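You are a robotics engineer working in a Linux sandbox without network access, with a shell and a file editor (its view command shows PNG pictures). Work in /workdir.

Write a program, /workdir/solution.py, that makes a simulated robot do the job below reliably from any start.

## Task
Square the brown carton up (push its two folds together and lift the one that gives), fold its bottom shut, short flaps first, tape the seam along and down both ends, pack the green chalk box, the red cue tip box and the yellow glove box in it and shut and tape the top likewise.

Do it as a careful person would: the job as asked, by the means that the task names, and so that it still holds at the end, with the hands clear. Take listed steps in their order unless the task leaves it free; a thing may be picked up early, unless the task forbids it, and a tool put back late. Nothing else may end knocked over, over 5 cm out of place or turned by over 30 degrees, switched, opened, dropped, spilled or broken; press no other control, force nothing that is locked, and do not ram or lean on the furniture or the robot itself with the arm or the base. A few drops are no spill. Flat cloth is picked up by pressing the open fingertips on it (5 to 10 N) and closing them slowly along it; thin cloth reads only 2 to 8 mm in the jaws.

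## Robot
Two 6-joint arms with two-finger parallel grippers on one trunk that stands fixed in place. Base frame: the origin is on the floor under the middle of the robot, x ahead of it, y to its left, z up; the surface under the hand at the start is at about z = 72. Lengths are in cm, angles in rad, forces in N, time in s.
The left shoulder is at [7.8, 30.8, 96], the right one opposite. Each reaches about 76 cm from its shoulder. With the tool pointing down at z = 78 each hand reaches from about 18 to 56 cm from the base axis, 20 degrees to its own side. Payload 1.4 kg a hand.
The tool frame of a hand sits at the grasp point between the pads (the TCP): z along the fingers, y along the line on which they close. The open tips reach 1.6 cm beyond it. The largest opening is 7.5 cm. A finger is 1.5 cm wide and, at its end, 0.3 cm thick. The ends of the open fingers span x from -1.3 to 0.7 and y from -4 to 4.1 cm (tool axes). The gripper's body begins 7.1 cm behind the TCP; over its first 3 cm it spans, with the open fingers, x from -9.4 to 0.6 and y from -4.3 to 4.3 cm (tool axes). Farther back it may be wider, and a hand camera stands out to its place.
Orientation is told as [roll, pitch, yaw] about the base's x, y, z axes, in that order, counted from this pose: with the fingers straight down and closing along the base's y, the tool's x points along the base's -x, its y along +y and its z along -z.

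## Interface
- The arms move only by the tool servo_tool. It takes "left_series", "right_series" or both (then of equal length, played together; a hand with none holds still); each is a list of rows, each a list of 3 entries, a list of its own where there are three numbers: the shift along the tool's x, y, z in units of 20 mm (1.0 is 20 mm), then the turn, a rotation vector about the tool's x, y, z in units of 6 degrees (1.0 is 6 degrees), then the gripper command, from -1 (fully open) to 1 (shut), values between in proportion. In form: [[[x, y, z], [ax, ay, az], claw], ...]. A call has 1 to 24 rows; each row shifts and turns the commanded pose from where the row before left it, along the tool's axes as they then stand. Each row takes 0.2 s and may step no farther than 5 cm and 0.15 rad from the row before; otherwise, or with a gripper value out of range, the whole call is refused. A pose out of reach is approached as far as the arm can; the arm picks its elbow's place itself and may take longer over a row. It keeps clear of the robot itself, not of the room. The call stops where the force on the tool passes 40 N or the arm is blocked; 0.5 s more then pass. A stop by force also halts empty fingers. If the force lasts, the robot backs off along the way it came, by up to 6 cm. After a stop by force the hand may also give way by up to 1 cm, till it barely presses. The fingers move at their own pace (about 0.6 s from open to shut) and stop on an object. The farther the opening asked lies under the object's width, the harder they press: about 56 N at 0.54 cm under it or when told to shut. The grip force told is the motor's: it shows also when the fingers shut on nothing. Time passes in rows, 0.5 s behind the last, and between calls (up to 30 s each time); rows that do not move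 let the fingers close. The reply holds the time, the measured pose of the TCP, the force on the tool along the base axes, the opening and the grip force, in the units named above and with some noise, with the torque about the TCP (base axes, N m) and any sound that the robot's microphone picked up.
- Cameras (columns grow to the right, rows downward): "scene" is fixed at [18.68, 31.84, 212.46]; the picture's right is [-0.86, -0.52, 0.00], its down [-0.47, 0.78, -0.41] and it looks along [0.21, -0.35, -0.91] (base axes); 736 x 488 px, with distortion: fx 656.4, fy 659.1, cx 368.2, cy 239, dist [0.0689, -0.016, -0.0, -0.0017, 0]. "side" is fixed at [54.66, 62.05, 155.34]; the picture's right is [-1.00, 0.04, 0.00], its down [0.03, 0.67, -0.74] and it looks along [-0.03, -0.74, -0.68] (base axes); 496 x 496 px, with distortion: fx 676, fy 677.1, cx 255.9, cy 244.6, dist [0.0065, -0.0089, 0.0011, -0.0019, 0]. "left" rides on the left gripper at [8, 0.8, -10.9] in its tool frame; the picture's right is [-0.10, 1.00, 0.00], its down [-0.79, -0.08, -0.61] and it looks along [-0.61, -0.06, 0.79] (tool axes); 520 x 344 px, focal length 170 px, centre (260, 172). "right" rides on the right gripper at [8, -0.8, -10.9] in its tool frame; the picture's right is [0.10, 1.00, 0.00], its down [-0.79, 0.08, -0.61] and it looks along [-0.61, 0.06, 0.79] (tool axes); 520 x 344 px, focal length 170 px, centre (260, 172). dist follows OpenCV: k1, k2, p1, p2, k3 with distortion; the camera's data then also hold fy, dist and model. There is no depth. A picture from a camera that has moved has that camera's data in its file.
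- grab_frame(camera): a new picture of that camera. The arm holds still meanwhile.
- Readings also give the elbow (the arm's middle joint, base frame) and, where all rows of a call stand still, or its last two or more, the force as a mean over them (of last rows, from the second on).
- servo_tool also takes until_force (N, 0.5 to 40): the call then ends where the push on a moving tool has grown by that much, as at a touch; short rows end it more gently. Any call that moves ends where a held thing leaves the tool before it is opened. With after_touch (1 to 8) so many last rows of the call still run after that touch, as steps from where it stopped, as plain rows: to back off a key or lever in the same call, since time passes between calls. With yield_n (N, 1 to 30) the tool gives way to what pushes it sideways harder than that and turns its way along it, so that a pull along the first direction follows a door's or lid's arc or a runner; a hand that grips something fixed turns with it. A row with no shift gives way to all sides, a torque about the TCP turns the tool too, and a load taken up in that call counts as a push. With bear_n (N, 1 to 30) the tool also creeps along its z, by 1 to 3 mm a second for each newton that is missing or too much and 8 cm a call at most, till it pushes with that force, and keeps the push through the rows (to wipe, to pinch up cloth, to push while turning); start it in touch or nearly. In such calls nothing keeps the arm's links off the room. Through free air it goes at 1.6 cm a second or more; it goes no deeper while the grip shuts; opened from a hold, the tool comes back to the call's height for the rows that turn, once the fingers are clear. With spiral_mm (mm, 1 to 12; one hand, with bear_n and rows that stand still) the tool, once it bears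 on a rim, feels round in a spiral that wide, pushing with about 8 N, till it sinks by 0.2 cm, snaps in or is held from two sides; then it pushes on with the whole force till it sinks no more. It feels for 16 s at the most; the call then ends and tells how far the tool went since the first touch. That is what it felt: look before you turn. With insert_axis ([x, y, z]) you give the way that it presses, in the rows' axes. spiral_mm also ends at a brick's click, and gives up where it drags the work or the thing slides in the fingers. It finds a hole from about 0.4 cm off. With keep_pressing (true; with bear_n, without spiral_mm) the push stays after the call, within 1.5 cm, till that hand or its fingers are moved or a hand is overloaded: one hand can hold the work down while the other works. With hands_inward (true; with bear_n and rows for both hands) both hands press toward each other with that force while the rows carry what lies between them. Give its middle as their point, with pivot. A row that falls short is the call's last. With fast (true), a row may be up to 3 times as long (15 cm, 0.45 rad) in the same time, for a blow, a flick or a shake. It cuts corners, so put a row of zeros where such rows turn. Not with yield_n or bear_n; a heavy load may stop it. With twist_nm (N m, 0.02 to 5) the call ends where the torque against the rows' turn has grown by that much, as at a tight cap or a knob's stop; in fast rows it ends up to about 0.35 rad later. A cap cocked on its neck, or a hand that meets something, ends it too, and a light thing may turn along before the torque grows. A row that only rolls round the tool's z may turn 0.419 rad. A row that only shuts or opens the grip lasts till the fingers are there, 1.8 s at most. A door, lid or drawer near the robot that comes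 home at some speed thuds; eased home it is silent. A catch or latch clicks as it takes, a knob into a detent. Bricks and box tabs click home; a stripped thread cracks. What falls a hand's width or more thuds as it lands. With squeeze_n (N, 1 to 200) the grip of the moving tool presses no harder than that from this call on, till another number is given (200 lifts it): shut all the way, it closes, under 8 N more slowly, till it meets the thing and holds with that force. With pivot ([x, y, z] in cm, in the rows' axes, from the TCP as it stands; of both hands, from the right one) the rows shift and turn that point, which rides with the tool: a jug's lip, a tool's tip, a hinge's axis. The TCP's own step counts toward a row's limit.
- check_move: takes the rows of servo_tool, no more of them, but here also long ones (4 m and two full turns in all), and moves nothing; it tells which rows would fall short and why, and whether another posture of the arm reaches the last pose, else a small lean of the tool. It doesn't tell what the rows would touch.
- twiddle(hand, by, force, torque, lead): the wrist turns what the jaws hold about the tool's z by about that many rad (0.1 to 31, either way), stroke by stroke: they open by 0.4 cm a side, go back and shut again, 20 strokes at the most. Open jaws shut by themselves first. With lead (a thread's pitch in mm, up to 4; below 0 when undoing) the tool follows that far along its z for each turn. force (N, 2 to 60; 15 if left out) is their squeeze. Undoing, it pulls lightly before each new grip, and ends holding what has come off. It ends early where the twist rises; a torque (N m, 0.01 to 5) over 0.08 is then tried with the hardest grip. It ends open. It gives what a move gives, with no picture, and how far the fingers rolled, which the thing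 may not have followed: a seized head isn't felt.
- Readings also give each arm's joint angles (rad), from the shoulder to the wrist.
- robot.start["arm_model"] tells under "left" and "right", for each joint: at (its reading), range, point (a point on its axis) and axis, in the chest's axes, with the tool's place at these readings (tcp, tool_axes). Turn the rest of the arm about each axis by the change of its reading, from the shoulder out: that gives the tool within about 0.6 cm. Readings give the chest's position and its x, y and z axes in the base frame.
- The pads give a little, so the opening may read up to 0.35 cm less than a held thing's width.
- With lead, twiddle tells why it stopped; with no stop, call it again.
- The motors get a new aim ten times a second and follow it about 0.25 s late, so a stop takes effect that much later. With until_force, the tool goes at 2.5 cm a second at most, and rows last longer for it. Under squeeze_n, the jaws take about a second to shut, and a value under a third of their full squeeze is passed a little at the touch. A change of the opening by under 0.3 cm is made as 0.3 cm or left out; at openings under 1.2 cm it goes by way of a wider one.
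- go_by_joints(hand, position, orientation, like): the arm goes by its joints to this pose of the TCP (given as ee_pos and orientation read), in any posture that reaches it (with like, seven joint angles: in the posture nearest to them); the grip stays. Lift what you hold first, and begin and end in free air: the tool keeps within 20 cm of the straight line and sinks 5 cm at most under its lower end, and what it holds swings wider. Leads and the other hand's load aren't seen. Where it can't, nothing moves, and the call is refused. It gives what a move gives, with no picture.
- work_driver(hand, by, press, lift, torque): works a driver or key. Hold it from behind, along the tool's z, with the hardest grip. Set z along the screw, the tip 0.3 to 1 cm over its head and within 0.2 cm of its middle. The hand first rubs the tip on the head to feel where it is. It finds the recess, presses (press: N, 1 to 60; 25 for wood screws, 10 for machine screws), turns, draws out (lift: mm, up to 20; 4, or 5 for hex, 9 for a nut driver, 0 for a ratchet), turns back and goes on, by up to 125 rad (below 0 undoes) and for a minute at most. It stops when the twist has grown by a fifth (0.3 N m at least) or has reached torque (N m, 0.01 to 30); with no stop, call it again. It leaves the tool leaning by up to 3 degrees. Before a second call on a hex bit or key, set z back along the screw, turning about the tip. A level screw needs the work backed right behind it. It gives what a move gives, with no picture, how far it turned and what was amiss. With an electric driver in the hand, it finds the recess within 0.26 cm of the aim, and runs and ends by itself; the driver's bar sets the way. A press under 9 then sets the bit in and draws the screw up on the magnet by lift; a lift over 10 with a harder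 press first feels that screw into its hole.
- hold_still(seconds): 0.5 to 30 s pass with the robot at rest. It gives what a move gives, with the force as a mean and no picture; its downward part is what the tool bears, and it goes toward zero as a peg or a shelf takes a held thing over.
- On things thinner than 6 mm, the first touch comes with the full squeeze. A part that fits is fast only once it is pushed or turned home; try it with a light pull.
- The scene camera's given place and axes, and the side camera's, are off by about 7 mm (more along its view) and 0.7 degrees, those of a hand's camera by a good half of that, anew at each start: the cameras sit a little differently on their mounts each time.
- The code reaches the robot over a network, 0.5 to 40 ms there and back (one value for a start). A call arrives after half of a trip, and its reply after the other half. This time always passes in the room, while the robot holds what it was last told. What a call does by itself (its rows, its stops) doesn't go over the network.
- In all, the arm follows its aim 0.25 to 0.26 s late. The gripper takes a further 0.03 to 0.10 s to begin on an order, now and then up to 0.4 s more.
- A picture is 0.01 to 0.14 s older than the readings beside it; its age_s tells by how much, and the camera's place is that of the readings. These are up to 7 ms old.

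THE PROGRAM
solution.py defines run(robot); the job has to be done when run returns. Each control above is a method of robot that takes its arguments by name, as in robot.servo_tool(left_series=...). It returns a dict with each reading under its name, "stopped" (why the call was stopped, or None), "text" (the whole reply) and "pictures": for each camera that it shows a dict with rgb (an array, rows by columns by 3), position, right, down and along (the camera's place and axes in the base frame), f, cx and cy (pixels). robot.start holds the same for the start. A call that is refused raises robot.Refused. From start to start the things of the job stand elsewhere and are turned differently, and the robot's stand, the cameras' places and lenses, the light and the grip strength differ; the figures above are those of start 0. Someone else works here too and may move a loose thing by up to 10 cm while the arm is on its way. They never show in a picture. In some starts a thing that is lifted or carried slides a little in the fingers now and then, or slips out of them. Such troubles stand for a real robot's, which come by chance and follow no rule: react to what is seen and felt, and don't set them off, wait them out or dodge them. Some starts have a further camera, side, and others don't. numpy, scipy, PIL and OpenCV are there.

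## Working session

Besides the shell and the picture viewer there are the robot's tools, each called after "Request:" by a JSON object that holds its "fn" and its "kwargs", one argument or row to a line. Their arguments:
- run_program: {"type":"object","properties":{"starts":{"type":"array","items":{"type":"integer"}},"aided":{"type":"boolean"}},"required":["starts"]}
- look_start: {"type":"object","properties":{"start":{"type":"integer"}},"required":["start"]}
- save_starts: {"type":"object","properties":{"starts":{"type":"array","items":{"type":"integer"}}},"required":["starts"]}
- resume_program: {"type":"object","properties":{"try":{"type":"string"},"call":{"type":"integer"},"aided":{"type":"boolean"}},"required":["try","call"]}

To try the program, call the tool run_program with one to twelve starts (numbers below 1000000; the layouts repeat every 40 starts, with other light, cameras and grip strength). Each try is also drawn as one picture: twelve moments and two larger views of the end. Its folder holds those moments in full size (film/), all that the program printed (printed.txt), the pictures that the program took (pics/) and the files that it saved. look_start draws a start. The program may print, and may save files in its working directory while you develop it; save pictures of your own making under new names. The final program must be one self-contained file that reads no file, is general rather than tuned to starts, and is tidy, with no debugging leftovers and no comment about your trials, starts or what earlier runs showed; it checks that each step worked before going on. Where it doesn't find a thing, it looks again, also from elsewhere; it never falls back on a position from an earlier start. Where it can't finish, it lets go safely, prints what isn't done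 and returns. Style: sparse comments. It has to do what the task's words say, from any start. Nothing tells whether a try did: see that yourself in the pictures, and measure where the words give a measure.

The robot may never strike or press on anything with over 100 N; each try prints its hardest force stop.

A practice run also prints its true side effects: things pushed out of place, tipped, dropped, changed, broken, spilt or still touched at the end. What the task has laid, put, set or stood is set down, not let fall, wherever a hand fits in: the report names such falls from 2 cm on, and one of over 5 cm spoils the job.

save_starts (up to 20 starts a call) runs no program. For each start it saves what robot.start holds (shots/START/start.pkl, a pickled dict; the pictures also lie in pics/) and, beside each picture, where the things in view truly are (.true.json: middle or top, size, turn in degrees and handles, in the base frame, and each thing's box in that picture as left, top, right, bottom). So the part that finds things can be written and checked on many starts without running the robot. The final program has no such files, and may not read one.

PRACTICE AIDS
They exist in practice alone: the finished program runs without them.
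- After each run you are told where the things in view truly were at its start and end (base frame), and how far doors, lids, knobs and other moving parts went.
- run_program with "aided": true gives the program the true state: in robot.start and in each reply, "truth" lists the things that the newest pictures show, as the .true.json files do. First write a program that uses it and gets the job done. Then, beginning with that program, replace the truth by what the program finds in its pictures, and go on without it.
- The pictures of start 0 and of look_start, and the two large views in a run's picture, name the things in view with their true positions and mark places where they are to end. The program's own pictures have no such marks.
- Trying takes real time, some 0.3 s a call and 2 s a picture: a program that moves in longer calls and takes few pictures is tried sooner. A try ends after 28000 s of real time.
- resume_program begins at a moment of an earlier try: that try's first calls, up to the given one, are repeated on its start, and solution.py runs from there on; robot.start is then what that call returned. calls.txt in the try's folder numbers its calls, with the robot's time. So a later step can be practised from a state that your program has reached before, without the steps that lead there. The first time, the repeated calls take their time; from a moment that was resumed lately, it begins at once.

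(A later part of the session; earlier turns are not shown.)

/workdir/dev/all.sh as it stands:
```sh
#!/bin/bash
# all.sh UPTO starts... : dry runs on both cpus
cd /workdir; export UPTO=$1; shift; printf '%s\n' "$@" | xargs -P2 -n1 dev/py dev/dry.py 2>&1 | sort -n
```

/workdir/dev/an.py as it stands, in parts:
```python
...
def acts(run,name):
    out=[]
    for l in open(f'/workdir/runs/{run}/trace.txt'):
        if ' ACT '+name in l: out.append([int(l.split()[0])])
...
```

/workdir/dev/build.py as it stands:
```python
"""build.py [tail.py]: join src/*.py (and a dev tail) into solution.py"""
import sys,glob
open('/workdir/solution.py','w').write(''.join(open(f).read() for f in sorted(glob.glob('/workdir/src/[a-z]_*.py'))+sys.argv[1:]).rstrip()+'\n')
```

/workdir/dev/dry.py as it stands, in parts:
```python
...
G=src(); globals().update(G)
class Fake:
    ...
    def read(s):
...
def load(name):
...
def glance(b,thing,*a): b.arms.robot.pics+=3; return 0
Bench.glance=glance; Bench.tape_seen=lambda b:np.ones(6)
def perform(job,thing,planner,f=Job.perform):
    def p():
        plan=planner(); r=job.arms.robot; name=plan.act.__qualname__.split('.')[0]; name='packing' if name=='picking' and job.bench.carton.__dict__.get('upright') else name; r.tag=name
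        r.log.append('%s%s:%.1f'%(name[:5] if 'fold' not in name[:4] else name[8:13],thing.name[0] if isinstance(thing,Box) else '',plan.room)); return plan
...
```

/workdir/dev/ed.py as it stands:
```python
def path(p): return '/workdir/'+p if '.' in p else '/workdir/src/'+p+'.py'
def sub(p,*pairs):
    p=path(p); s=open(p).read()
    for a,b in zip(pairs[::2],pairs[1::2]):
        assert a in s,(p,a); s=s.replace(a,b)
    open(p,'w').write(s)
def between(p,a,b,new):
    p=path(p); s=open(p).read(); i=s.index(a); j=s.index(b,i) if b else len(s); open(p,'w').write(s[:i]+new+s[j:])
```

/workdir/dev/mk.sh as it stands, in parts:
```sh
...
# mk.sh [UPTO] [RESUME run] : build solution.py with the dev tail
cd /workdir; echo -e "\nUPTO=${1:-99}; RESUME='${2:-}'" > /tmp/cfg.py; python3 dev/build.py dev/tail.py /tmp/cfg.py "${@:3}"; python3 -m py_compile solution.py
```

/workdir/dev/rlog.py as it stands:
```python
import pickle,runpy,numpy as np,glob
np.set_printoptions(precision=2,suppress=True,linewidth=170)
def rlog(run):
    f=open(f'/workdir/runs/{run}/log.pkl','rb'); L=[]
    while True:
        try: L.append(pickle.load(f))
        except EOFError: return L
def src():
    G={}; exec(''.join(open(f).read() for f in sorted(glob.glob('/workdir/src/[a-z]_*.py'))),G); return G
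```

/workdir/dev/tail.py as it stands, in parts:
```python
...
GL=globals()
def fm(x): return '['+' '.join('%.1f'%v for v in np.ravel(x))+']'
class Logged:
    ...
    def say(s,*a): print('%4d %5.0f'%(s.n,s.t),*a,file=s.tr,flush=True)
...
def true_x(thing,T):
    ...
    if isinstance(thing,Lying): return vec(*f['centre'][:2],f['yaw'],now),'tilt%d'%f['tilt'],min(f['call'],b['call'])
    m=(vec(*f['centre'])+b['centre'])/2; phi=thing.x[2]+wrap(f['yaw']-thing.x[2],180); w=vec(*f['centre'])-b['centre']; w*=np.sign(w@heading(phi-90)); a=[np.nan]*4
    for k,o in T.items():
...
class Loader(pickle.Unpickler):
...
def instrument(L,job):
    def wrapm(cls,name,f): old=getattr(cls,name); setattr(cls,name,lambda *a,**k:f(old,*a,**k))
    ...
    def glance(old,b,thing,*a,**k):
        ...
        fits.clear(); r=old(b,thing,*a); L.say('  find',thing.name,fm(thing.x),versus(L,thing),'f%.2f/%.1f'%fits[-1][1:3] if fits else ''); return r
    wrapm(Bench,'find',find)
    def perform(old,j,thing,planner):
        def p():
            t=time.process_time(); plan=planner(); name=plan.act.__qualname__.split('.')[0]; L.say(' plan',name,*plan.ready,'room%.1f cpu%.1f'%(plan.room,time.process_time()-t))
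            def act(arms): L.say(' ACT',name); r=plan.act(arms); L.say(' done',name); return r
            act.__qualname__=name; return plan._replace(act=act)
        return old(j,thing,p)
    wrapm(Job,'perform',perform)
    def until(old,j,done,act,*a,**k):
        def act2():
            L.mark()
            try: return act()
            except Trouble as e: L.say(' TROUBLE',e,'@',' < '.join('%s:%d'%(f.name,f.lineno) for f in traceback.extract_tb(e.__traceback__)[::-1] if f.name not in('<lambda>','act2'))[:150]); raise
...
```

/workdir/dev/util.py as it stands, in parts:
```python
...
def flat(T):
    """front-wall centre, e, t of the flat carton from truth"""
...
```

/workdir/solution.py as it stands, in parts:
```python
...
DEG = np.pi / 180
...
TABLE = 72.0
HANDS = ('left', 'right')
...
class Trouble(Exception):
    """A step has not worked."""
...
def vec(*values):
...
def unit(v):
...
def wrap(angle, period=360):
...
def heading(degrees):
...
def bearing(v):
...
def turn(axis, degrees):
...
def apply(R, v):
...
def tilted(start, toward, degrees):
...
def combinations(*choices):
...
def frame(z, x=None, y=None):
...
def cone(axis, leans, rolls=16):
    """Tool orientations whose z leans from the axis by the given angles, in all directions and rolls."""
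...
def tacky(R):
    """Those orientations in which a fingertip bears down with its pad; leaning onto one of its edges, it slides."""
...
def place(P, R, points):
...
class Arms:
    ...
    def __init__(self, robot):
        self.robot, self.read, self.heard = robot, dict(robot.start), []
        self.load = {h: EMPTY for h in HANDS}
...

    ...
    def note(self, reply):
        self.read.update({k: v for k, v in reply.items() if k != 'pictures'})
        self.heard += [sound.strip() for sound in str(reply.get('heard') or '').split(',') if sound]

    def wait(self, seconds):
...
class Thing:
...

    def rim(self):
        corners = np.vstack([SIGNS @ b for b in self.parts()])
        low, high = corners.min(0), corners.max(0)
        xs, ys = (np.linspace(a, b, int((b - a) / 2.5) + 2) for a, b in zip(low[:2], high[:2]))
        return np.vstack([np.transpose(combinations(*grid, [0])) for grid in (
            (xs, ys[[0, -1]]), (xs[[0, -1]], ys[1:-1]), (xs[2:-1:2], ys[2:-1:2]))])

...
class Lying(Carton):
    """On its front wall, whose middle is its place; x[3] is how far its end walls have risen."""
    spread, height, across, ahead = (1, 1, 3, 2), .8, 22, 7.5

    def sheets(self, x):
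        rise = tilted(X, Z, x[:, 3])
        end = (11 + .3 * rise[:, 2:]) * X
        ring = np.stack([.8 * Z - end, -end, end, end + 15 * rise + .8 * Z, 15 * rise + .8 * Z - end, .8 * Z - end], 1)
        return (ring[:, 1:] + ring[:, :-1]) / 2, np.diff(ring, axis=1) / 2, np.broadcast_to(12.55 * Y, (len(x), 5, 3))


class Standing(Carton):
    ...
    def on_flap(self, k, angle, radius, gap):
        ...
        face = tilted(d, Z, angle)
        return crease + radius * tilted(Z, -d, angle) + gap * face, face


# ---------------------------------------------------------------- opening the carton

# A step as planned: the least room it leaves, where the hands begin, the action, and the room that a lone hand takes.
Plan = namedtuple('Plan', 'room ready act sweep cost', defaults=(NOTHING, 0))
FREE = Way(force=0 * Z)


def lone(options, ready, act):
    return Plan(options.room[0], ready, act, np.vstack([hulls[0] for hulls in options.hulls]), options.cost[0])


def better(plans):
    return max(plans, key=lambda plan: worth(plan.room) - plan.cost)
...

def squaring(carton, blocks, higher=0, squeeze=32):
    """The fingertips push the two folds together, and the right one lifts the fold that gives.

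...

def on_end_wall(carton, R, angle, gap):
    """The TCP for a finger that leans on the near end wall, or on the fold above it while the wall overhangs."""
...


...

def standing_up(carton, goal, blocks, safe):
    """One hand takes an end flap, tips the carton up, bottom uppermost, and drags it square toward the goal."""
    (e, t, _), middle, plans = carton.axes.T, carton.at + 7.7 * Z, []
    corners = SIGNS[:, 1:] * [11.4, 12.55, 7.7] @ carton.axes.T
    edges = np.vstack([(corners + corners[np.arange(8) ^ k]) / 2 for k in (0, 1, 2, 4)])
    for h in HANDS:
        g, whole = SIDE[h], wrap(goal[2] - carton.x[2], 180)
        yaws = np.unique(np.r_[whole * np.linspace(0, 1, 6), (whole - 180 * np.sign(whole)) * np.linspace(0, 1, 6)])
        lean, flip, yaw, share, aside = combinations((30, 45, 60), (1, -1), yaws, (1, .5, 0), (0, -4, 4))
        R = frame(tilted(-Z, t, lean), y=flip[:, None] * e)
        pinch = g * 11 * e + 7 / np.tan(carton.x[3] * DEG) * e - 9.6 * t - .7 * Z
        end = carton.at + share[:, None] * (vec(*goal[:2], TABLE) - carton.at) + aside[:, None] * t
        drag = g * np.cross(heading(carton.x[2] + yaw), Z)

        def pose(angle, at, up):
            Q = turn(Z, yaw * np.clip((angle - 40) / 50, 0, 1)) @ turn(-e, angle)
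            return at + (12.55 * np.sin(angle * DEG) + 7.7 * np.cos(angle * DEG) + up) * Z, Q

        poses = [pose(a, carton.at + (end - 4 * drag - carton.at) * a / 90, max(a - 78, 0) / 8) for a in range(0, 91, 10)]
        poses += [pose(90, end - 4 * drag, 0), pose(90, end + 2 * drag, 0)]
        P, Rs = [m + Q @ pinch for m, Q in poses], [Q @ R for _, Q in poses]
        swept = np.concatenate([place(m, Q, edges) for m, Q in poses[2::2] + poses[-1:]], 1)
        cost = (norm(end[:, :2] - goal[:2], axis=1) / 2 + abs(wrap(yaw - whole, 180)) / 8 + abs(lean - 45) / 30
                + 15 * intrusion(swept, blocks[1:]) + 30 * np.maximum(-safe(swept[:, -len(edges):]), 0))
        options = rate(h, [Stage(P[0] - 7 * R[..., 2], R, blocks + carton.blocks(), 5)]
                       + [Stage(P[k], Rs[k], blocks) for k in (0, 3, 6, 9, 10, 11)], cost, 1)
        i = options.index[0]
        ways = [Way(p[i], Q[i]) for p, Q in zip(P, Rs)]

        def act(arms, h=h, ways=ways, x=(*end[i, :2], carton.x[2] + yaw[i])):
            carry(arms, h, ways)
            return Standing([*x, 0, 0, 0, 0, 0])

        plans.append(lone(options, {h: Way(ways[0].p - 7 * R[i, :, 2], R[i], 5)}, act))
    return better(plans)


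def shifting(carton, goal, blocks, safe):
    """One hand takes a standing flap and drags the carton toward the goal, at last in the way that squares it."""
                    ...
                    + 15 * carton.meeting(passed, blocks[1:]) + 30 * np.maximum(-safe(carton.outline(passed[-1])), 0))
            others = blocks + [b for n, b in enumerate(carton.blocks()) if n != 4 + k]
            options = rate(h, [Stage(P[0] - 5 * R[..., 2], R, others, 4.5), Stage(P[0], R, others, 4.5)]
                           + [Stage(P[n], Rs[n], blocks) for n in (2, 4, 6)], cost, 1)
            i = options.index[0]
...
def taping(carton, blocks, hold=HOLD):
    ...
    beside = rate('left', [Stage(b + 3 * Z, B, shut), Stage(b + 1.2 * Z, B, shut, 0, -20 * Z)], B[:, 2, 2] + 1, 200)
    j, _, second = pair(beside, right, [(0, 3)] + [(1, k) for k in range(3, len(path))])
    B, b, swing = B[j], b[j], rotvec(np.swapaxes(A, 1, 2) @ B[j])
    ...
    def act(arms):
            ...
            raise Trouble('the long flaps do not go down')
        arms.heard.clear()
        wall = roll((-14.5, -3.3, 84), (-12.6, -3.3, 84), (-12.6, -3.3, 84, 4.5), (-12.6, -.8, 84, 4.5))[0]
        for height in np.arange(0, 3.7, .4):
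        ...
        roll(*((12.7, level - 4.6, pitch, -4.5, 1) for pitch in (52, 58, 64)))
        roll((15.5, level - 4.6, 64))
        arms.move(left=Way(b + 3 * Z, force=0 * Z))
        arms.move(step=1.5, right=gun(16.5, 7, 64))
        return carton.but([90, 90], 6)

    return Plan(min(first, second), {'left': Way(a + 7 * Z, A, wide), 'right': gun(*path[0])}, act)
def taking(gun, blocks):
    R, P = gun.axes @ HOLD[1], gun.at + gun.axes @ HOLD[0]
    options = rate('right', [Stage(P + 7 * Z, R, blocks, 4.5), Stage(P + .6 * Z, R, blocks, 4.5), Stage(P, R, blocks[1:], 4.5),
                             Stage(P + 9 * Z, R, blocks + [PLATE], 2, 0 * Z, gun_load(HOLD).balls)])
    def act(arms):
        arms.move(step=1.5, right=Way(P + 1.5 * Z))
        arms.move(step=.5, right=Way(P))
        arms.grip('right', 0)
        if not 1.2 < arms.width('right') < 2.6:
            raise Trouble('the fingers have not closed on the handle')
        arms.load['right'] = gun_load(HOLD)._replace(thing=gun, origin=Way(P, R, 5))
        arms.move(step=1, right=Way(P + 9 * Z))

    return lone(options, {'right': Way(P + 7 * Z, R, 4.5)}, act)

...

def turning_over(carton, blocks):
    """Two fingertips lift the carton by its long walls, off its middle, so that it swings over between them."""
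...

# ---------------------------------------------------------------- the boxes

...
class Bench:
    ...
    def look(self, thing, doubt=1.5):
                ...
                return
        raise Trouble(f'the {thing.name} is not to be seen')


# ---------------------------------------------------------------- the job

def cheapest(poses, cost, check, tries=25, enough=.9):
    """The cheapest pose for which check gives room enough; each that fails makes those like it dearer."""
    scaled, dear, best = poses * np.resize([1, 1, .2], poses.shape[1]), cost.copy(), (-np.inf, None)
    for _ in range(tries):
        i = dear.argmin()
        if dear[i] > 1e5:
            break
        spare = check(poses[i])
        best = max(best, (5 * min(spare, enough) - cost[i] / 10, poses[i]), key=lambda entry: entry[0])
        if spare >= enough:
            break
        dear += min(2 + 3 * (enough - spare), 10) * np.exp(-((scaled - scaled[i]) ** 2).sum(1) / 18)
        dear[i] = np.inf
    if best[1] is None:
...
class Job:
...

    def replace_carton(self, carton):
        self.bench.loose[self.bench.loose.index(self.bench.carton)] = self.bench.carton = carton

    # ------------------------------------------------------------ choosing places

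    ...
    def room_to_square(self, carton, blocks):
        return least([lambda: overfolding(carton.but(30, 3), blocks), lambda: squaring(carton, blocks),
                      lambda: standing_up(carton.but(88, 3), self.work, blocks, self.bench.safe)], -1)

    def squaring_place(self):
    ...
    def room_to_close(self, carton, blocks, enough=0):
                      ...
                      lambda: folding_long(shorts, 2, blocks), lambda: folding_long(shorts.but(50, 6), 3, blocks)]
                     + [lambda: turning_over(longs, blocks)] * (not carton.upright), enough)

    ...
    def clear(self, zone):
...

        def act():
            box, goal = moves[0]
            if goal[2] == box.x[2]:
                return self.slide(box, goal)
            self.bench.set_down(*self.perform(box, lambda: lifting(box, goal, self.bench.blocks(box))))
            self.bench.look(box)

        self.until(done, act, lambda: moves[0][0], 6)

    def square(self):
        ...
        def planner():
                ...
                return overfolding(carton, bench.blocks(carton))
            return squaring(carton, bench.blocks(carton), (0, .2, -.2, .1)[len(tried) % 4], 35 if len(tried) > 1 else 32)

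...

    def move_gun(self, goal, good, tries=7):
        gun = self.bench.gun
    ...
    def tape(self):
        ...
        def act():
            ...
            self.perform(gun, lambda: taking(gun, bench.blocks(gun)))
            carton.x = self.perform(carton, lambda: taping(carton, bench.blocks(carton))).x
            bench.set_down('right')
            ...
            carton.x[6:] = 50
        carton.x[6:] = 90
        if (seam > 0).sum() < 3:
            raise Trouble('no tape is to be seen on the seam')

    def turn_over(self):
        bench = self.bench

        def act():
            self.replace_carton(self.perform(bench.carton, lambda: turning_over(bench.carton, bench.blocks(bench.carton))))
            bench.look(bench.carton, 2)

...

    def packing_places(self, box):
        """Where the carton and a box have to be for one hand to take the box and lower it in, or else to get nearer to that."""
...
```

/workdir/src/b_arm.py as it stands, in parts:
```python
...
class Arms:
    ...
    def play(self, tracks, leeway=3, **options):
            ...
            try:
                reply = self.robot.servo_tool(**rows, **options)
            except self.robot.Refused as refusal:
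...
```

```bash
cd /workdir && cat > /tmp/e2.py <<'EOF'
from ed import *
between('f_steps','def squaring(','def on_end_wall','''def shoved(carton):
    return carton.but(carton.x[:2] + 1.8 * carton.axes[:2, 0])


def squaring(flat, blocks, higher=0, squeeze=32):
    """The left fingertips shove the carton against the right ones, and these lift the fold that gives.

    That takes least force with the tips' leading edges level with the creases. So the tips stand on the table, leaning
    as far as puts those edges there, and the right ones then stay in the notch that opens at their fold."""
    carton, (e, t, _) = shoved(flat), flat.axes.T
    L = cone(-Z, (25, 35, 45, 55), 24)
    lead, low, vague = nose(L, e, .8)
    far = carton.at - 11 * e + low[:, None] * Z - lead
    bears = strength('left', far, L, e) + 5
    stop = rate('left', [Stage(far - 3.8 * e + Z, L, blocks), Stage(far - e + Z, L, blocks + carton.but(85, 3).blocks(), 0, 24 * e)],
                10 * np.maximum(abs(low - .38) - .06, 0) + 8 * vague + np.maximum(squeeze - bears, 0) / 3)
    lean, side, roll = combinations((12, 18, 24, 30, 36), np.arange(-40, 41, 10), np.arange(0, 360, 15))
    R = {a: frame(tilted(tilted(-Z, -e, np.interp(a, [20, 60], [1, 0]) * (lean - 12) + 12), t, side), x=tilted(-t, -e, roll))
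         for a in (2, 14, 20, 30, 40, 55, 70, 82)}
    lead, over, vague = nose(R[2], -e, 1.3)
    close, edge = carton.at + 26 * e + over[:, None] * Z - lead, apply(np.swapaxes(R[2], 1, 2), lead)
    P = {a: near_fold(carton, a) - .2 * Z * (a > 25) - apply(R[a], edge) for a in R}
    pushes = strength('right', P[14], R[14], -e)
    lift = rate('right', [Stage(close + .8 * Z, R[2], blocks), Stage(P[14], R[14], blocks, 0, -28 * e)]
                + [Stage(P[a], R[a], blocks) for a in (40, 82)],
                8 * vague + 10 * np.maximum(abs(over - .92 - higher) - .05, 0) + abs(side) / 100
                + np.maximum(squeeze - pushes, 0) / 3)
    i, j, spare = pair(stop, lift, [(0, 0)] + [(1, k) for k in range(4)])
    first, folds = {'left': L[i], 'right': R[2][j]}, {'left': far[i], 'right': close[j]}
    feet, squeeze = {'left': far[i] - 3.8 * e, 'right': close[j]}, min(squeeze, bears[i], pushes[j])

    def act(arms):
        def given():
            tips = [p + Q @ (first[h].T @ (carton.at + s * e - folds[h])) for h, s in (('left', -11), ('right', 26))
                    for p, Q in [arms.pose(h)]]
            return 37 - norm(tips[0] - tips[1])

        def press(up, left, right):
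            arms.move(step=.5, left=Way(force=left * e - 6 * Z), right=Way(start + up * Z, force=-right * (e + .08 * Z)))

        def arc(*stations):
            pushes = [f * unit(carton.at - 11 * e - near_fold(carton, a)) for a, f in stations]
            arms.move(step=1, left=[Way(force=-.9 * (push @ e) * e - 5 * Z) for push in pushes],
                      right=[Way(P[a][j] + start - close[j], R[a][j], force=push) for (a, _), push in zip(stations, pushes)])

        arms.move(step=1, **{h: Way(p + 1.6 * Z) for h, p in feet.items()})
        arms.move(step=.3, **{h: Way(p + .1 * Z, force=-4 * Z) for h, p in feet.items()})
        error = {h: arms.pose(h)[0] - p for h, p in feet.items()}
        if max(abs(error[h][2]) for h in HANDS) > 1.2:
            raise Trouble('a fingertip has not come down on the table')
        shove = far[i] + error['left'] * Z + (error['right'] @ e) * e
        arms.move(step=.4, left=[Way(shove, force=4 * e - 4.5 * Z), Way(force=11 * e - 5 * Z)], right=[Way(), Way(force=-3 * e - 4 * Z)])
        start = arms.pose('right')[0] - .5 * e
        arms.move(left=Way(force=13 * e - 5 * Z), right=Way(start, force=-13 * e - 4 * Z))
        before = given()
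        if before > 3.5:
            raise Trouble('a fingertip has slipped over its fold')
        press(1.5, 15, 17)
        press(3, 20, 24)
        more = [np.clip(37 - norm(arms.read[h + '_force']), 0, max(squeeze - 24, 0)) for h in HANDS]
        press(3, 20 + more[0], 24 + more[1])
        arms.wait(2.5)
        arc((20, 22), (30, 15), (40, 12))
        if not 1.4 < given() - before < 3.7:
            arms.move(step=1, left=[Way(), FREE], right=[Way(start + .5 * Z, first['right'], force=-10 * e), FREE])
            raise Trouble('the folds do not give')
        arc((55, 9), (70, 7), (82, 5))
        arms.wait(3)
        arc((70, 2), (55, 1), (40, 0))
        arms.move(left=Way(far[i] - 2.3 * e + 3 * Z, force=0 * Z), right=Way(P[30][j] + 3.5 * e, R[40][j]))
        return carton.but(30, 3)

    cost = stop.cost[stop.index == i][0] + lift.cost[lift.index == j][0]
    return Plan(min(spare, max(2.2 - .6 * cost, -1)), {h: Way(feet[h] + 4 * Z, first[h], 0) for h in HANDS}, act)


''')
between('f_steps','def standing_up(','def shifting(','''def standing_up(carton, goal, blocks, safe):
    """One hand takes an upright flap, tips the carton so that this comes uppermost, and drags it toward the goal."""
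    (e, t, _), (wide, deep, high), stood, plans = carton.axes.T, carton.half, carton.tipped(), []
    corners, whole = SIGNS[:, 1:] * carton.half @ carton.axes.T, wrap(goal[2] - stood.x[2], 180)
    edges = np.vstack([(corners + corners[np.arange(8) ^ k]) / 2 for k in (0, 1, 2, 4)])
    yaws = np.unique(np.r_[whole * np.linspace(0, 1, 6), (whole - 180 * np.sign(whole)) * np.linspace(0, 1, 6)])
    lean, flip, yaw, share, aside = combinations(carton.leans, (1, -1), yaws, (1, .5, 0), (0, -4, 4))
    R = frame(tilted(-Z, t, lean), y=flip[:, None] * e)
    end = carton.at + share[:, None] * (vec(*goal[:2], TABLE) - carton.at) + aside[:, None] * t
    for h in HANDS:
        pinch = (SIDE[h] * (wide - .4) + (high - .7) / np.tan(carton.x[3] * DEG)) * e - (deep - 3) * t - .7 * Z
        drag = SIDE[h] * np.cross(heading(carton.x[2] + yaw), Z) * (not stood.upright)

        def pose(angle, at, up):
            Q = turn(Z, yaw * np.clip((angle - 40) / 50, 0, 1)) @ turn(-e, angle)
            return at + (deep * np.sin(angle * DEG) + high * np.cos(angle * DEG) + up) * Z, Q

        poses = [pose(a, carton.at + (end - 4 * drag - carton.at) * a / 90, max(a - 78, 0) / 8) for a in range(0, 91, 10)]
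        poses += [pose(90, end - 4 * drag, 0), pose(90, end + 2 * drag, 0)]
        P, Rs = [m + Q @ pinch for m, Q in poses], [Q @ R for _, Q in poses]
        swept = np.concatenate([place(m, Q, edges) for m, Q in poses[2::2] + poses[-1:]], 1)
        cost = (norm(end[:, :2] - goal[:2], axis=1) / 2 + abs(wrap(yaw - whole, 180)) / 8 + abs(lean - carton.leans[1]) / 30
                + 15 * intrusion(swept, blocks[1:]) + 30 * np.maximum(-safe(swept[:, -len(edges):]), 0))
        options = rate(h, [Stage(P[0] - back * R[..., 2], R, blocks + carton.blocks(), 5) for back in (7, 0)]
                       + [Stage(P[k], Rs[k], blocks) for k in (3, 6, 9, 10, 11)], cost, 1)
        i = options.index[0]
        ways = [Way(p[i], Q[i]) for p, Q in zip(P, Rs)]

        def act(arms, h=h, ways=ways, x=(*end[i, :2], goal[2] + wrap(yaw[i] - whole, 180))):
            carry(arms, h, ways)
            return stood.but(x)

        plans.append(lone(options, {h: Way(ways[0].p - 7 * R[i, :, 2], R[i], 5)}, act))
    return better(plans)


''')
sub('f_steps',"""            others = blocks + [b for n, b in enumerate(carton.blocks()) if n != 4 + k]
            options = rate(h, [Stage(P[0] - 5 * R[..., 2], R, others, 4.5), Stage(P[0], R, others, 4.5)]
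""","""            options = rate(h, [Stage(P[0] - back * R[..., 2], R, blocks + carton.blocks(), 4.5) for back in (5, 0)]
""")
between('f_steps','def turning_over(','# ---------------------------------------------------------------- the boxes','''def toppling(carton, blocks):
    """Two fingertips lift the carton by its long walls, near one end, so that it swings onto the other end."""
    u, v = carton.side(0)[0], carton.side(2)[0]
    pivot, options, found = carton.at + 11.5 * Z + 6 * u, {}, {}
    swing = [block(pivot - 4 * u + 6 * Z, 18 * u, 7.8 * v, 22 * Z)]
    for h in HANDS:
        out = -SIDE[h] * v
        R = tacky(cone(-out, (30, 40, 50, 60)), out)
        P = tcp(pivot + 7.8 * out, R, -out)
        options[h] = rate(h, [Stage(P + gap * out + along * u + up * Z, R, blocks + swing, 0, -force * out) for gap, along, up, force
                              in ((3, 0, 0, 0), (1, 0, 0, 7), (1, -2, 10.8, 7), (1, -8, 5.5, 7))],
                          1 + R[..., 2] @ out + 4 * np.maximum(abs(abs(R[..., 0] @ out) - .32) - .08, 0), 100)
        found[h] = R, P, out
    *picks, spare = pair(options['left'], options['right'], [(k, k) for k in range(4)])
    found = {h: (found[h][0][i], found[h][1][i], found[h][2]) for h, i in zip(HANDS, picks)}

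    def at(along, up, force=0, gap=0):
        return {h: Way(P + along * u + up * Z + gap * out, R, 0, -force * out) for h, (R, P, out) in found.items()}

    def act(arms):
        arms.move(step=1, **at(0, 0, 0, .5))
        arms.move(**at(0, 0, 7))
        arms.move(step=.6, **at(-2, 10.8, 7))
        arms.wait(2)
        for along, up in ((-8, 7.5), (-8, 5.5)):
            arms.move(step=.5, **at(along, up, 7))
        arms.move(step=.7, **at(-8, 5.5, 0, 3))
        return carton.tipped()

    return Plan(spare, at(0, 0, 0, 3), act)


''')
sub('f_steps',"""        arms.heard.clear()
""","",
"""        roll((15.5, level - 4.6, 64))
        arms.move(left=Way(b + 3 * Z, force=0 * Z))
        arms.move(step=1.5, right=gun(16.5, 7, 64))
        return carton.but([90, 90], 6)
""","""        carton.x[6:] = 90
        roll((15.5, level - 4.6, 64))
        with suppress(Trouble):
            arms.move(left=Way(b + 3 * Z, force=0 * Z))
            arms.move(step=1.5, right=gun(16.5, 7, 64))
""",
"pair(beside, right, [(0, 3)] + [","pair(beside, right, [(0, 3), (0, len(path) - 1)] + [",
"""    options = rate('right', [Stage(P + 7 * Z, R, blocks, 4.5), Stage(P + .6 * Z, R, blocks, 4.5), Stage(P, R, blocks[1:], 4.5),""",
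"""    options = rate('right', [Stage(P + 7 * Z, R, blocks, 6.5), Stage(P + .6 * Z, R, blocks, 6.5), Stage(P, R, blocks[1:], 6.5),""",
"""        arms.move(step=.5, right=Way(P))
        arms.grip('right', 0)
""","""        arms.move(step=.5, right=Way(P))
        if arms.pose('right')[0][2] > P[2] + 1.3:
            raise Trouble('a finger has come down on the gun')
        arms.grip('right', 0)
""","{'right': Way(P + 7 * Z, R, 4.5)}","{'right': Way(P + 7 * Z, R, 6.5)}")
sub('b_arm',"self.robot, self.read, self.heard = robot, dict(robot.start), []","self.robot, self.read = robot, dict(robot.start)",
"""        self.heard += [sound.strip() for sound in str(reply.get('heard') or '').split(',') if sound]
""","")
sub('e_things',"""    spread, height, across, ahead = (1, 1, 3, 2), .8, 22, 7.5
""","""    spread, height, across, ahead = (1, 1, 3, 2), .8, 22, 7.5
    half, leans = vec(11.4, 12.55, 7.7), (30, 45, 60)

    def tipped(self):
        return Standing([*self.x[:3], 0, 0, 0, 0, 0])
""",
"""    def rim(self):
        return Thing.rim(self.but([0, 90, 90, 90, 90], 3))
""","""    def rim(self):
        return Thing.rim(self.but([0, 90, 90, 90, 90], 3))

    def tipped(self):
        return Toppled([*(self.at + .4 * self.axes[:, 0])[:2], self.x[2] + 90, 90])
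""",
"""        return crease + radius * tilted(Z, -d, angle) + gap * face, face
""",'''        return crease + radius * tilted(Z, -d, angle) + gap * face, face


class Toppled(Carton):
    """On an end wall, with its taped bottom toward its y."""
    spread, height, across = (1, 1, 4, .01), 11, 16
    half, leans = vec(7.7, 9.1, 11.4), (60, 75, 90)

    def tipped(self):
        return Standing([*self.x[:2], self.x[2] - 90, 0, 0, 0, 0, 0], True)

    def sheets(self, x):
        m, a, b = (s @ np.array([Z, -X, -Y]) for s in Standing(np.zeros(8), True).sheets(np.zeros((len(x), 8))))
        return m + self.half * [0, 1, 1], a, b
''')
sub('g_bench',"""        raise Trouble(f'the {thing.name} is not to be seen')
""",'''        raise Trouble(f'the {thing.name} is not to be seen')

    def identify(self, *states):
        """Find out in which of these states the carton is; the first one is expected."""
        def adopt(carton):
            self.loose[self.loose.index(self.carton)] = self.carton = carton

        adopt(states[0])
        for h in HANDS:
            with suppress(Trouble):
                self.watch(h, self.carton)
        seen = self.glance(self.carton, 2, True) is not None
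        fits = [fit(self.sights, state.shape, state.x, 3 * vec(*state.spread), self.blocks(self.carton)[1:]) for state in states]
        best = np.argmax([found.score for found in fits])
        if best or not seen:
            adopt(states[best].but(fits[best].x))
            self.look(self.carton, 2)
''')
between('h_job','    def replace_carton','    # ------------------------------------------------------------ choosing places','''    def tip(self, planner):
        """Tip the carton by a quarter turn, and see whether it has gone over."""
        bench, carton = self.bench, self.bench.carton
        try:
            tipped = self.perform(carton, lambda: planner(carton, bench.blocks(carton)))
        except Trouble as trouble:
            self.arms.let_go()
            bench.identify(carton, carton.tipped())
            raise trouble
        bench.identify(tipped, carton)

    def standing_up(self, carton, blocks):
        return standing_up(carton, self.work, blocks, self.bench.safe)

''')
sub('h_job',"""        return least([lambda: overfolding(carton.but(30, 3), blocks), lambda: squaring(carton, blocks),
                      lambda: standing_up(carton.but(88, 3), self.work, blocks, self.bench.safe)], -1)
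""","""        return least([lambda: overfolding(shoved(carton).but(30, 3), blocks), lambda: squaring(carton, blocks),
                      lambda: self.standing_up(shoved(carton).but(88, 3), blocks)], -1)
""",
"""                     + [lambda: turning_over(longs, blocks)] * (not carton.upright), enough)""",
"""                     + [lambda: toppling(longs, blocks), lambda: standing_up(plain.tipped(), plain.x, blocks, self.bench.safe)]
                     * (not carton.upright), enough)""",
"(0, .2, -.2, .1)[len(tried) % 4]","(0, .1, -.1)[len(tried) % 3]")
between('h_job','''
        def act():
            carton = bench.carton
            self.replace_carton(''','''    def move_gun''','''
        def act():
            self.square()
            self.tip(self.standing_up)

        self.until(lambda: isinstance(bench.carton, Standing), act, lambda: bench.carton)
        self.shift()

''')
between('h_job','    def turn_over(self):','    def packing_places','''    def turn_over(self):
        bench = self.bench
        self.until(lambda: isinstance(bench.carton, Toppled), lambda: self.tip(toppling), lambda: bench.carton)
        self.until(lambda: isinstance(bench.carton, Standing), lambda: self.tip(self.standing_up), lambda: bench.carton)

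''')
sub('h_job',"carton.x = self.perform(carton, lambda: taping(carton, bench.blocks(carton))).x","self.perform(carton, lambda: taping(carton, bench.blocks(carton)))")
sub('dev/dry.py',"Bench.glance=glance;","""def identify(b,*s): b.loose[b.loose.index(b.carton)]=b.carton=s[0]; b.look(b.carton)
Bench.identify=identify
Bench.glance=glance;""","name='packing' if name=='picking' and job.bench.carton.__dict__.get('upright')","name='packing' if name=='picking' and job.bench.carton.__dict__.get('upright')")
sub('dev/tail.py',"""    m=(vec(*f['centre'])+b['centre'])/2; phi""","""    if isinstance(thing,Toppled):
        m=(vec(*f['centre'])+b['centre'])/2; w=vec(*f['centre'])-b['centre']; yaw=thing.x[2]+wrap(bearing(w)-thing.x[2],180)
        return vec(*m[:2],yaw,90),'z%.1f tilt%d'%(m[2]-72,f['tilt']),min(f['call'],b['call'])
    m=(vec(*f['centre'])+b['centre'])/2; phi""",
"""    wrapm(Bench,'find',find)
""","""    wrapm(Bench,'find',find)
    def identify(old,b,*s):
        of=GL['fit']; seen=[]
        def f2(si,shape,x,sp,*a,**k):
            r=of(si,shape,x,sp,*a,**k)
            if sp[0]==3: L.say('  hyp',type(shape.__self__).__name__,fm(r.x),'f%.2f/%.1f s%.0f'%r[1:])
            return r
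        GL['fit']=f2
        try: return old(b,*s)
        finally: GL['fit']=of
    wrapm(Bench,'identify',identify)
""")
EOF
dev/py /tmp/e2.py; python3 dev/build.py; python3 -m py_compile solution.py; grep -n "replace_carton\|turning_over\|heard" src/*.py; (time V=1 dev/all.sh 6 1 5) 2>&1 | cut -c1-420
```

```text
1 ok t453 pics78 cpu60 dragg:3.0 squar:0.6 overf:0.5 stand:0.5 shift:2.3 short:1.2 long:2.8 long:2.4 nudgi:3.0 takin:1.3 tapin:1.8 toppl:2.8 stand:0.6 
5 FAIL 2 standing it up: it does not get there t294 pics66 cpu65 pickig:2.6 slidiy:3.0 dragg:3.0 squar:1.1 overf:2.2 stand:0.5 shift:3.0 shift:3.0 shift:3.0 shift:3.0 shift:3.0 

real	1m5.257s
user	1m56.453s
sys	0m7.161s
```

```bash
cd /workdir && sed -n 57,80p dev/an.py; cat > /tmp/v2.py <<'EOF'
import dry; from dry import *
import an
job=load('1_5'); b=job.bench; c=b.carton.tipped(); print(c.x,job.work)
RATE=G['rate']
def why(h,stages,cost=0,top=1):
    o=RATE(h,stages,cost,top); n=max(len(s.P) if s.P.ndim>1 else 1 for s in stages); i=o.index[0]; out=[]
    for s in stages:
        P,R=np.broadcast_to(s.P,(n,3))[i],np.broadcast_to(s.R,(n,3,3))[i]; Q,m=joints(h,P,R); c=chain(h,Q)
        out.append('j%.1f g%.1f l%.1f s%.1f'%(10*m,guard(h,Q,s.opening),room(links(c),s.blocks),room(skin(c,s.opening,s.held),s.blocks)))
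    R=np.broadcast_to(stages[0].R,(n,3,3))[i]
    print(h,'room%.1f cost%.1f'%(o.room[0],o.cost[0]),'z',R[:,2].round(2),'x',R[:,0].round(2),'\n   ',' | '.join(out)); return o
G['rate']=why
job.standing_up(c,b.blocks(b.carton))
job=load('1_2'); b=job.bench; print(b.carton.x); job.standing_up(b.carton,b.blocks(b.carton))
job=load('5_2'); b=job.bench; print(b.carton.x,job.work); job.standing_up(b.carton,b.blocks(b.carton))
job=load('5_fail'); b=job.bench; print(b.carton.x,job.work); shifting(b.carton,job.work,b.blocks(b.carton),b.safe)
EOF
dev/py /tmp/v2.py | cut -c1-250
```

```text
    """per-stage margins of the best candidate"""
    o=RATE(h,stages,cost,top); n=max(len(s.P) if s.P.ndim>1 else 1 for s in stages); i=o.index[0]; out=[]
    for s in stages:
        P,R=np.broadcast_to(s.P,(n,3))[i],np.broadcast_to(s.R,(n,3,3))[i]; Q,m=joints(h,P,R); c=chain(h,Q); L=Q+spring(h,c,s.force)
        r=dict(lim=10*m,guard=guard(h,Q,s.opening),link=room(links(c),s.blocks),skin=3*room(skin(c,s.opening,s.held),s.blocks),led=min(10*slack(h,L),guard(h,L,s.opening))+.5); k=min(r,key=r.get)
        if k=='lim': k+=str(np.minimum(Q-OFFSET[h]-LOW,HIGH-Q+OFFSET[h]).argmin()+1 if slack(h,Q)<=m+1e-9 else 'R')
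        if k in('skin','link'): k+='#%d'%np.argmin([room(skin(c,s.opening,s.held) if k=='skin' else links(c),[b]) for b in s.blocks])
        out.append('%s%.1f'%(k+':',min(r.values())))
    print('  ',h,'room%.1f cost%.1f'%(o.room[0],o.cost[0]),*out)
RATE=rate
def explain(f,G=None):
    G=G or GG; old=G['rate']
    def r(h,stages,cost=0,keep=60): why(h,stages,cost); return old(h,stages,cost,keep)
    G['rate']=r
    try: p=f(); print('  plan room %.1f'%p.room); return p
    finally: G['rate']=old
def showglance(run,n,r=20,size=330,true=True):
    ck(run,n); L=rlog(run); V=views(run,L); g=[e[2] for e in L if e[1]=='glance' and e[0]==n][-1]; th=GG[g['cls']].__new__(GG[g['cls']]); th.__dict__.update(g['d']); ims=[]; S=[]
    for k in sorted(k for k in V if k<=n)[-3:]:
        v=V[k]; s=Sight(v,g['white'][v.camera]); S.append(s); p=th.at+th.height*Z
        ims.append(crop(draw(v,th.shape,th.x,k=2),v,p,r,2,size)); m=s.map(th.paint,g['blocks'][1:],norm(p-v.C)); ims.append(crop(cv2.cvtColor(np.uint8(127+127*m),cv2.COLOR_GRAY2BGR),v,p,r,1,size))
    return th,g,S,ims
[ 44.32  -5.84 230.    90.  ] [ 44.62  -6.1  140.  ]
left room-6.5 cost0.7 z [ 0.77 -0.64 -0.  ] x [-0.  0. -1.] 
    j-6.0 g-1.4 l9.6 s0.9 | j-2.8 g3.9 l9.6 s0.9 | j8.1 g14.4 l25.5 s13.3 | j9.2 g19.9 l29.6 s14.3 | j-6.5 g23.1 l23.4 s11.6 | j-5.9 g22.7 l23.1 s10.4 | j-5.9 g22.7 l23.1 s10.4
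right room0.6 cost77.8 z [ 0.66 -0.56 -0.5 ] x [ 0.38 -0.32  0.87] 
    j2.7 g0.7 l11.0 s2.8 | j5.2 g2.1 l8.6 s1.4 | j5.8 g8.0 l24.5 s15.1 | j3.9 g13.8 l28.0 s16.9 | j0.6 g18.0 l26.4 s15.1 | j0.6 g17.4 l26.0 s13.6 | j0.6 g17.4 l26.0 s13.6
[  46.7   -18.46 -113.     87.  ]
left room0.5 cost74.7 z [ 0.8  -0.34 -0.5 ] x [-0.46  0.2  -0.87] 
    j6.7 g3.9 l13.2 s2.5 | j7.6 g9.0 l6.7 s0.2 | j8.6 g12.5 l30.0 s15.5 | j0.7 g18.8 l28.3 s21.0 | j3.3 g14.7 l28.9 s21.8 | j3.8 g13.9 l27.4 s20.3 | j2.6 g17.4 l24.6 s20.3
right room-2.8 cost8.5 z [ 0.46 -0.2  -0.87] x [-0.8   0.34 -0.5 ] 
    j5.1 g3.2 l11.5 s-0.6 | j4.8 g2.1 l4.7 s-0.9 | j5.6 g12.2 l26.6 s15.5 | j1.3 g15.8 l26.0 s20.9 | j5.0 g12.0 l21.2 s17.7 | j5.0 g11.3 l20.0 s16.2 | j2.1 g11.0 l23.5 s16.2
[  41.07   -1.82 -133.     87.  ] [ 37.12   6.38 150.  ]
left room0.5 cost4.7 z [ 0.63 -0.59 -0.5 ] x [-0.37  0.34 -0.87] 
    j2.5 g6.9 l13.3 s2.5 | j4.6 g8.7 l6.7 s0.2 | j10.9 g15.7 l26.1 s12.5 | j2.1 g19.4 l29.8 s18.3 | j4.4 g15.3 l28.0 s19.1 | j4.6 g14.5 l26.8 s17.6 | j3.9 g17.2 l22.9 s17.4
right room-2.4 cost4.7 z [ 0.37 -0.34 -0.87] x [ 0.63 -0.59  0.5 ] 
    j3.1 g-2.4 l12.5 s1.2 | j3.9 g-2.1 l6.4 s0.5 | j5.4 g7.7 l26.3 s13.2 | j6.3 g12.7 l26.4 s18.1 | j7.0 g8.2 l26.4 s18.9 | j6.6 g7.1 l26.4 s17.5 | j7.4 g9.4 l26.4 s16.3
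[ 42.79   0.65 145.     0.     0.     0.     0.     0.  ] [ 44.51   3.12 145.  ]
left room0.6 cost3.5 z [ 0.  0. -1.] x [-0.57 -0.82 -0.  ] 
    j0.6 g19.4 l15.9 s2.7 | j2.7 g16.4 l11.0 s1.3 | j2.7 g16.5 l30.8 s18.7 | j2.6 g15.1 l30.7 s18.8 | j2.6 g19.2 l30.8 s19.0
left room-13.9 cost177.5 z [-0.15 -0.21 -0.97] x [-0.55 -0.79  0.26] 
    j-13.9 g25.8 l8.8 s-0.7 | j-11.3 g25.6 l5.6 s-0.0 | j-11.9 g28.5 l22.3 s15.9 | j-12.6 g29.4 l22.2 s14.4 | j-11.0 g26.5 l20.8 s18.5
left room3.0 cost7.3 z [ 0.41 -0.29 -0.87] x [-0.71  0.5  -0.5 ] 
    j6.5 g22.5 l16.0 s2.2 | j7.8 g22.4 l11.6 s1.9 | j7.5 g23.7 l29.9 s19.1 | j7.0 g25.0 l29.3 s18.8 | j8.1 g21.5 l30.6 s18.8
left room3.0 cost52.1 z [ 0.41 -0.29 -0.87] x [-0.71  0.5  -0.5 ] 
    j6.2 g19.5 l16.0 s2.2 | j7.5 g16.6 l11.6 s1.9 | j7.9 g16.2 l30.6 s22.0 | j8.3 g15.8 l30.9 s21.3 | j7.4 g18.4 l29.0 s22.0
right room3.0 cost4.0 z [ 0.29  0.41 -0.87] x [-0.5  -0.71 -0.5 ] 
    j6.8 g17.6 l15.6 s2.1 | j7.1 g15.5 l11.3 s1.8 | j7.2 g14.7 l26.3 s18.5 | j7.2 g14.0 l26.4 s18.6 | j7.1 g16.2 l25.8 s18.7
right room3.0 cost178.0 z [ 0.41  0.58 -0.71] x [-0.41 -0.58 -0.71] 
    j9.6 g26.2 l13.8 s1.8 | j10.7 g26.3 l9.4 s1.8 | j9.9 g27.9 l18.7 s13.9 | j7.1 g29.5 l19.3 s14.5 | j10.9 g25.1 l17.8 s12.9
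right room-5.9 cost7.8 z [ 0.71 -0.5  -0.5 ] x [ 0.41 -0.29  0.87] 
    j-5.9 g14.0 l7.7 s-0.7 | j-3.4 g15.9 l3.5 s-1.6 | j-2.7 g17.4 l17.8 s14.3 | j-2.0 g18.9 l17.7 s14.2 | j-4.0 g14.8 l18.3 s14.5
right room0.9 cost51.9 z [ 0.21 -0.15 -0.97] x [ 0.79 -0.55  0.26] 
    j0.9 g19.4 l14.8 s2.6 | j3.0 g16.2 l10.2 s0.7 | j2.5 g16.6 l25.7 s22.0 | j2.0 g16.0 l25.5 s21.3 | j2.4 g19.3 l25.5 s22.0
```

```bash
cd /workdir && cat > /tmp/v3.py <<'EOF'
from an import *
for d in sorted(glob.glob('/workdir/runs/0[7-9]*_start*')):
    run=d.split('/')[-1]
    if not os.path.exists(d+'/trace.txt') or not os.path.exists(d+'/log.pkl'): continue
    A=acts(run,'standing_up')
    if not A: continue
    L=rlog(run); lines=open(d+'/trace.txt').read().split('\n')
    for a in A[:1]:
        st=[e for e in L if e[1]=='state' and e[0]==a[0]+1]
        if not st: continue
        g=[e for e in L if e[1]=='glance' and e[0]<=a[0]][-1][2]; OFFSET.update(g['OFFSET']); SHIFT.update(g['SHIFT'])
        h,(aim,sent,drag,w,ang,wt)=next(iter(st[0][2].items())); c,m=chain(h,aim),chain(h,ang); x=g['d']['x']; F=spin(2,x[2]*DEG)
        r=[e for e in L if e[0]==a[0]+1 and e[1]=='servo_tool'][0][3]
        nxt=[l for l in lines if ' see carton' in l and int(l.split()[0])>a[0]][:1]
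        print(run,h[0],'lean%.0f'%(np.arccos(-c.R[2,2])/DEG),'xup' if c.R[2,0]>0 else 'xdn','err',((m.P-c.P)@F).round(1),'F',(vec(*r[h+'_force'])@F).round(),'x3 %.0f'%x[3],a[2][:14] if len(a)>2 else '',re.sub(r'.*err','',nxt[0])[:75] if nxt else '')
EOF
dev/py /tmp/v3.py 2>&1 | cut -c1-200
```

```text
081_start11 l lean60 xdn err [ 0.  -0.2 -0.1] F [-0. -4.  3.] x3 90 done standing_  [0.0 0.5 0.1 0.9 62.6 -1.7 -3.3 -2.7] z12.6 tilt90 f0.94/2.3 f0.94/2.3 cpu
081_start12 r lean45 xup err [0.4 0.  0.3] F [-0. -1.  2.] x3 86 done standing_  [0.0 -0.3 0.7 0.5 15.9 -2.2 68.5 -1.4] z12.6 tilt90 f0.92/2.7 f0.92/2.7 cp
081_start3 l lean60 xdn err [-0.1  0.   0.2] F [ 0. -6.  3.] x3 90 done standing_  [-0.5 -0.4 -0.9 -2.2 26.5 1.9 9.3 -18.2] z14.0 tilt78 f0.81/2.3 f0.85/2.3 
082_start10 r lean45 xup err [ 0.5  0.1 -0.1] F [-1. -1.  3.] x3 90 done standing_  [-0.0 0.0 0.7 -1.0 0.4 0.0 33.3 -2.0] z12.6 tilt90 f0.92/2.2 f0.92/2.2 cpu
082_start11 l lean60 xdn err [0.1 0.  0.4] F [ 1. -6.  3.] x3 91 done standing_  [0.2 0.2 0.1 -0.9 1.4 0.0 -4.6 -2.0] z12.6 tilt90 f0.95/2.0 cpu0.4
082_start13 l lean60 xdn err [ 0.2 -0.2 -0. ] F [-1. -4.  3.] x3 90 done standing_  [-0.1 0.1 -0.1 -0.8 1.4 -0.0 4.3 -2.7] z12.6 tilt90 f0.94/2.1 cpu0.4
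093_start1 r lean45 xup err [ 0.2 -0.   0.1] F [-0. -1.  3.] x3 90 done standing_  [-0.2 -0.3 -0.2 -0.3 0.6 -0.3 -0.0 -0.5] z12.6 tilt90 f0.92/2.5 f0.92/2.5 
093_start10 r lean30 xup err [ 0.4 -0.1 -0.1] F [-1. -1.  2.] x3 89 done standing_  [-0.0 -0.1 0.9 -1.7 -1.3 -0.0 -0.0 -0.0] z12.6 tilt90 f0.94/2.5 f0.94/2.5 
093_start16 r lean60 xdn err [ 0.8 -0.3 -0.3] F [ 3. -4.  3.] x3 91 done standing_  [0.2 -0.5 0.8 -4.2 0.7 -1.3 -0.0 -1.4] z14.1 tilt89 f0.82/2.0 f0.82/2.0 cp
093_start18 l lean60 xdn err [-0.1 -0.2 -0.1] F [ 1. -3.  4.] x3 89 done standing_  [0.2 0.1 -0.8 0.5 1.5 0.0 -0.2 -0.2] z12.6 tilt90 f0.96/2.1 cpu0.5
093_start3 l lean60 xdn err [ 0.1 -0.1  0.3] F [-1. -5.  4.] x3 91 done standing_  [-0.0 -0.3 0.6 -0.3 1.2 0.1 -0.6 -0.1] z12.6 tilt90 f0.92/2.5 f0.93/2.4 cp
093_start6 l lean60 xdn err [ 0.  -0.1  0.2] F [ 1. -6.  3.] x3 89 done standing_  [0.2 -0.1 1.5 0.8 1.3 0.0 -0.1 -0.2] z12.6 tilt90 f0.93/2.2 cpu0.5
094_start41 r lean45 xdn err [ 0.4 -0.3 -0.2] F [ 3. -5.  3.] x3 90 done standing_  [-14.2 8.4 -69.6 70.0 0.0 0.0 0.0 nan] z7.8 tilt0 f0.52/2.5 f0.52/2.6 cpu1
094_start45 l lean60 xdn err [ 0.  -0.2 -0.1] F [-1. -4.  4.] x3 90 done standing_  [-0.2 0.3 1.6 -0.8 1.4 -0.1 -0.0 -0.0] z12.6 tilt90 f0.94/2.2 cpu0.5
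094_start46 r lean30 xup err [ 0.2 -0.   0. ] F [-1. -1.  3.] x3 90 done standing_  [0.1 -0.0 -0.2 -0.1 -0.2 0.0 -0.0 -0.0] z12.6 tilt90 f0.96/2.5 cpu0.4
094_start47 r lean45 xup err [0.2 0.  0. ] F [-1. -2.  4.] x3 90 done standing_  [-0.1 0.2 -0.3 1.0 0.0 -1.2 -0.0 0.2] z12.6 tilt90 f0.90/2.5 f0.90/2.5 cpu
094_start50 r lean45 xdn err [ 0.6 -0.4 -0.3] F [ 4. -4.  2.] x3 90 done standing_  [-13.7 0.0 -75.7 165.0 0.0 -0.1 -1.6 nan] z7.8 tilt0 f0.56/2.4 f0.54/2.4 c
094_start57 r lean30 xup err [ 0.4  0.1 -0.1] F [-1. -1.  2.] x3 89 done standing_  [-0.2 0.4 0.3 0.1 -1.2 -1.3 -0.0 1.3] z12.6 tilt90 f0.96/2.4 cpu0.4
094_start63 r lean45 xup err [0.3 0.3 0.1] F [-0. -1.  2.] x3 90 done standing_  [-0.6 -0.1 -0.4 -0.2 0.0 0.0 -0.0 -0.0] z12.6 tilt90 f0.93/2.7 cpu0.5
```

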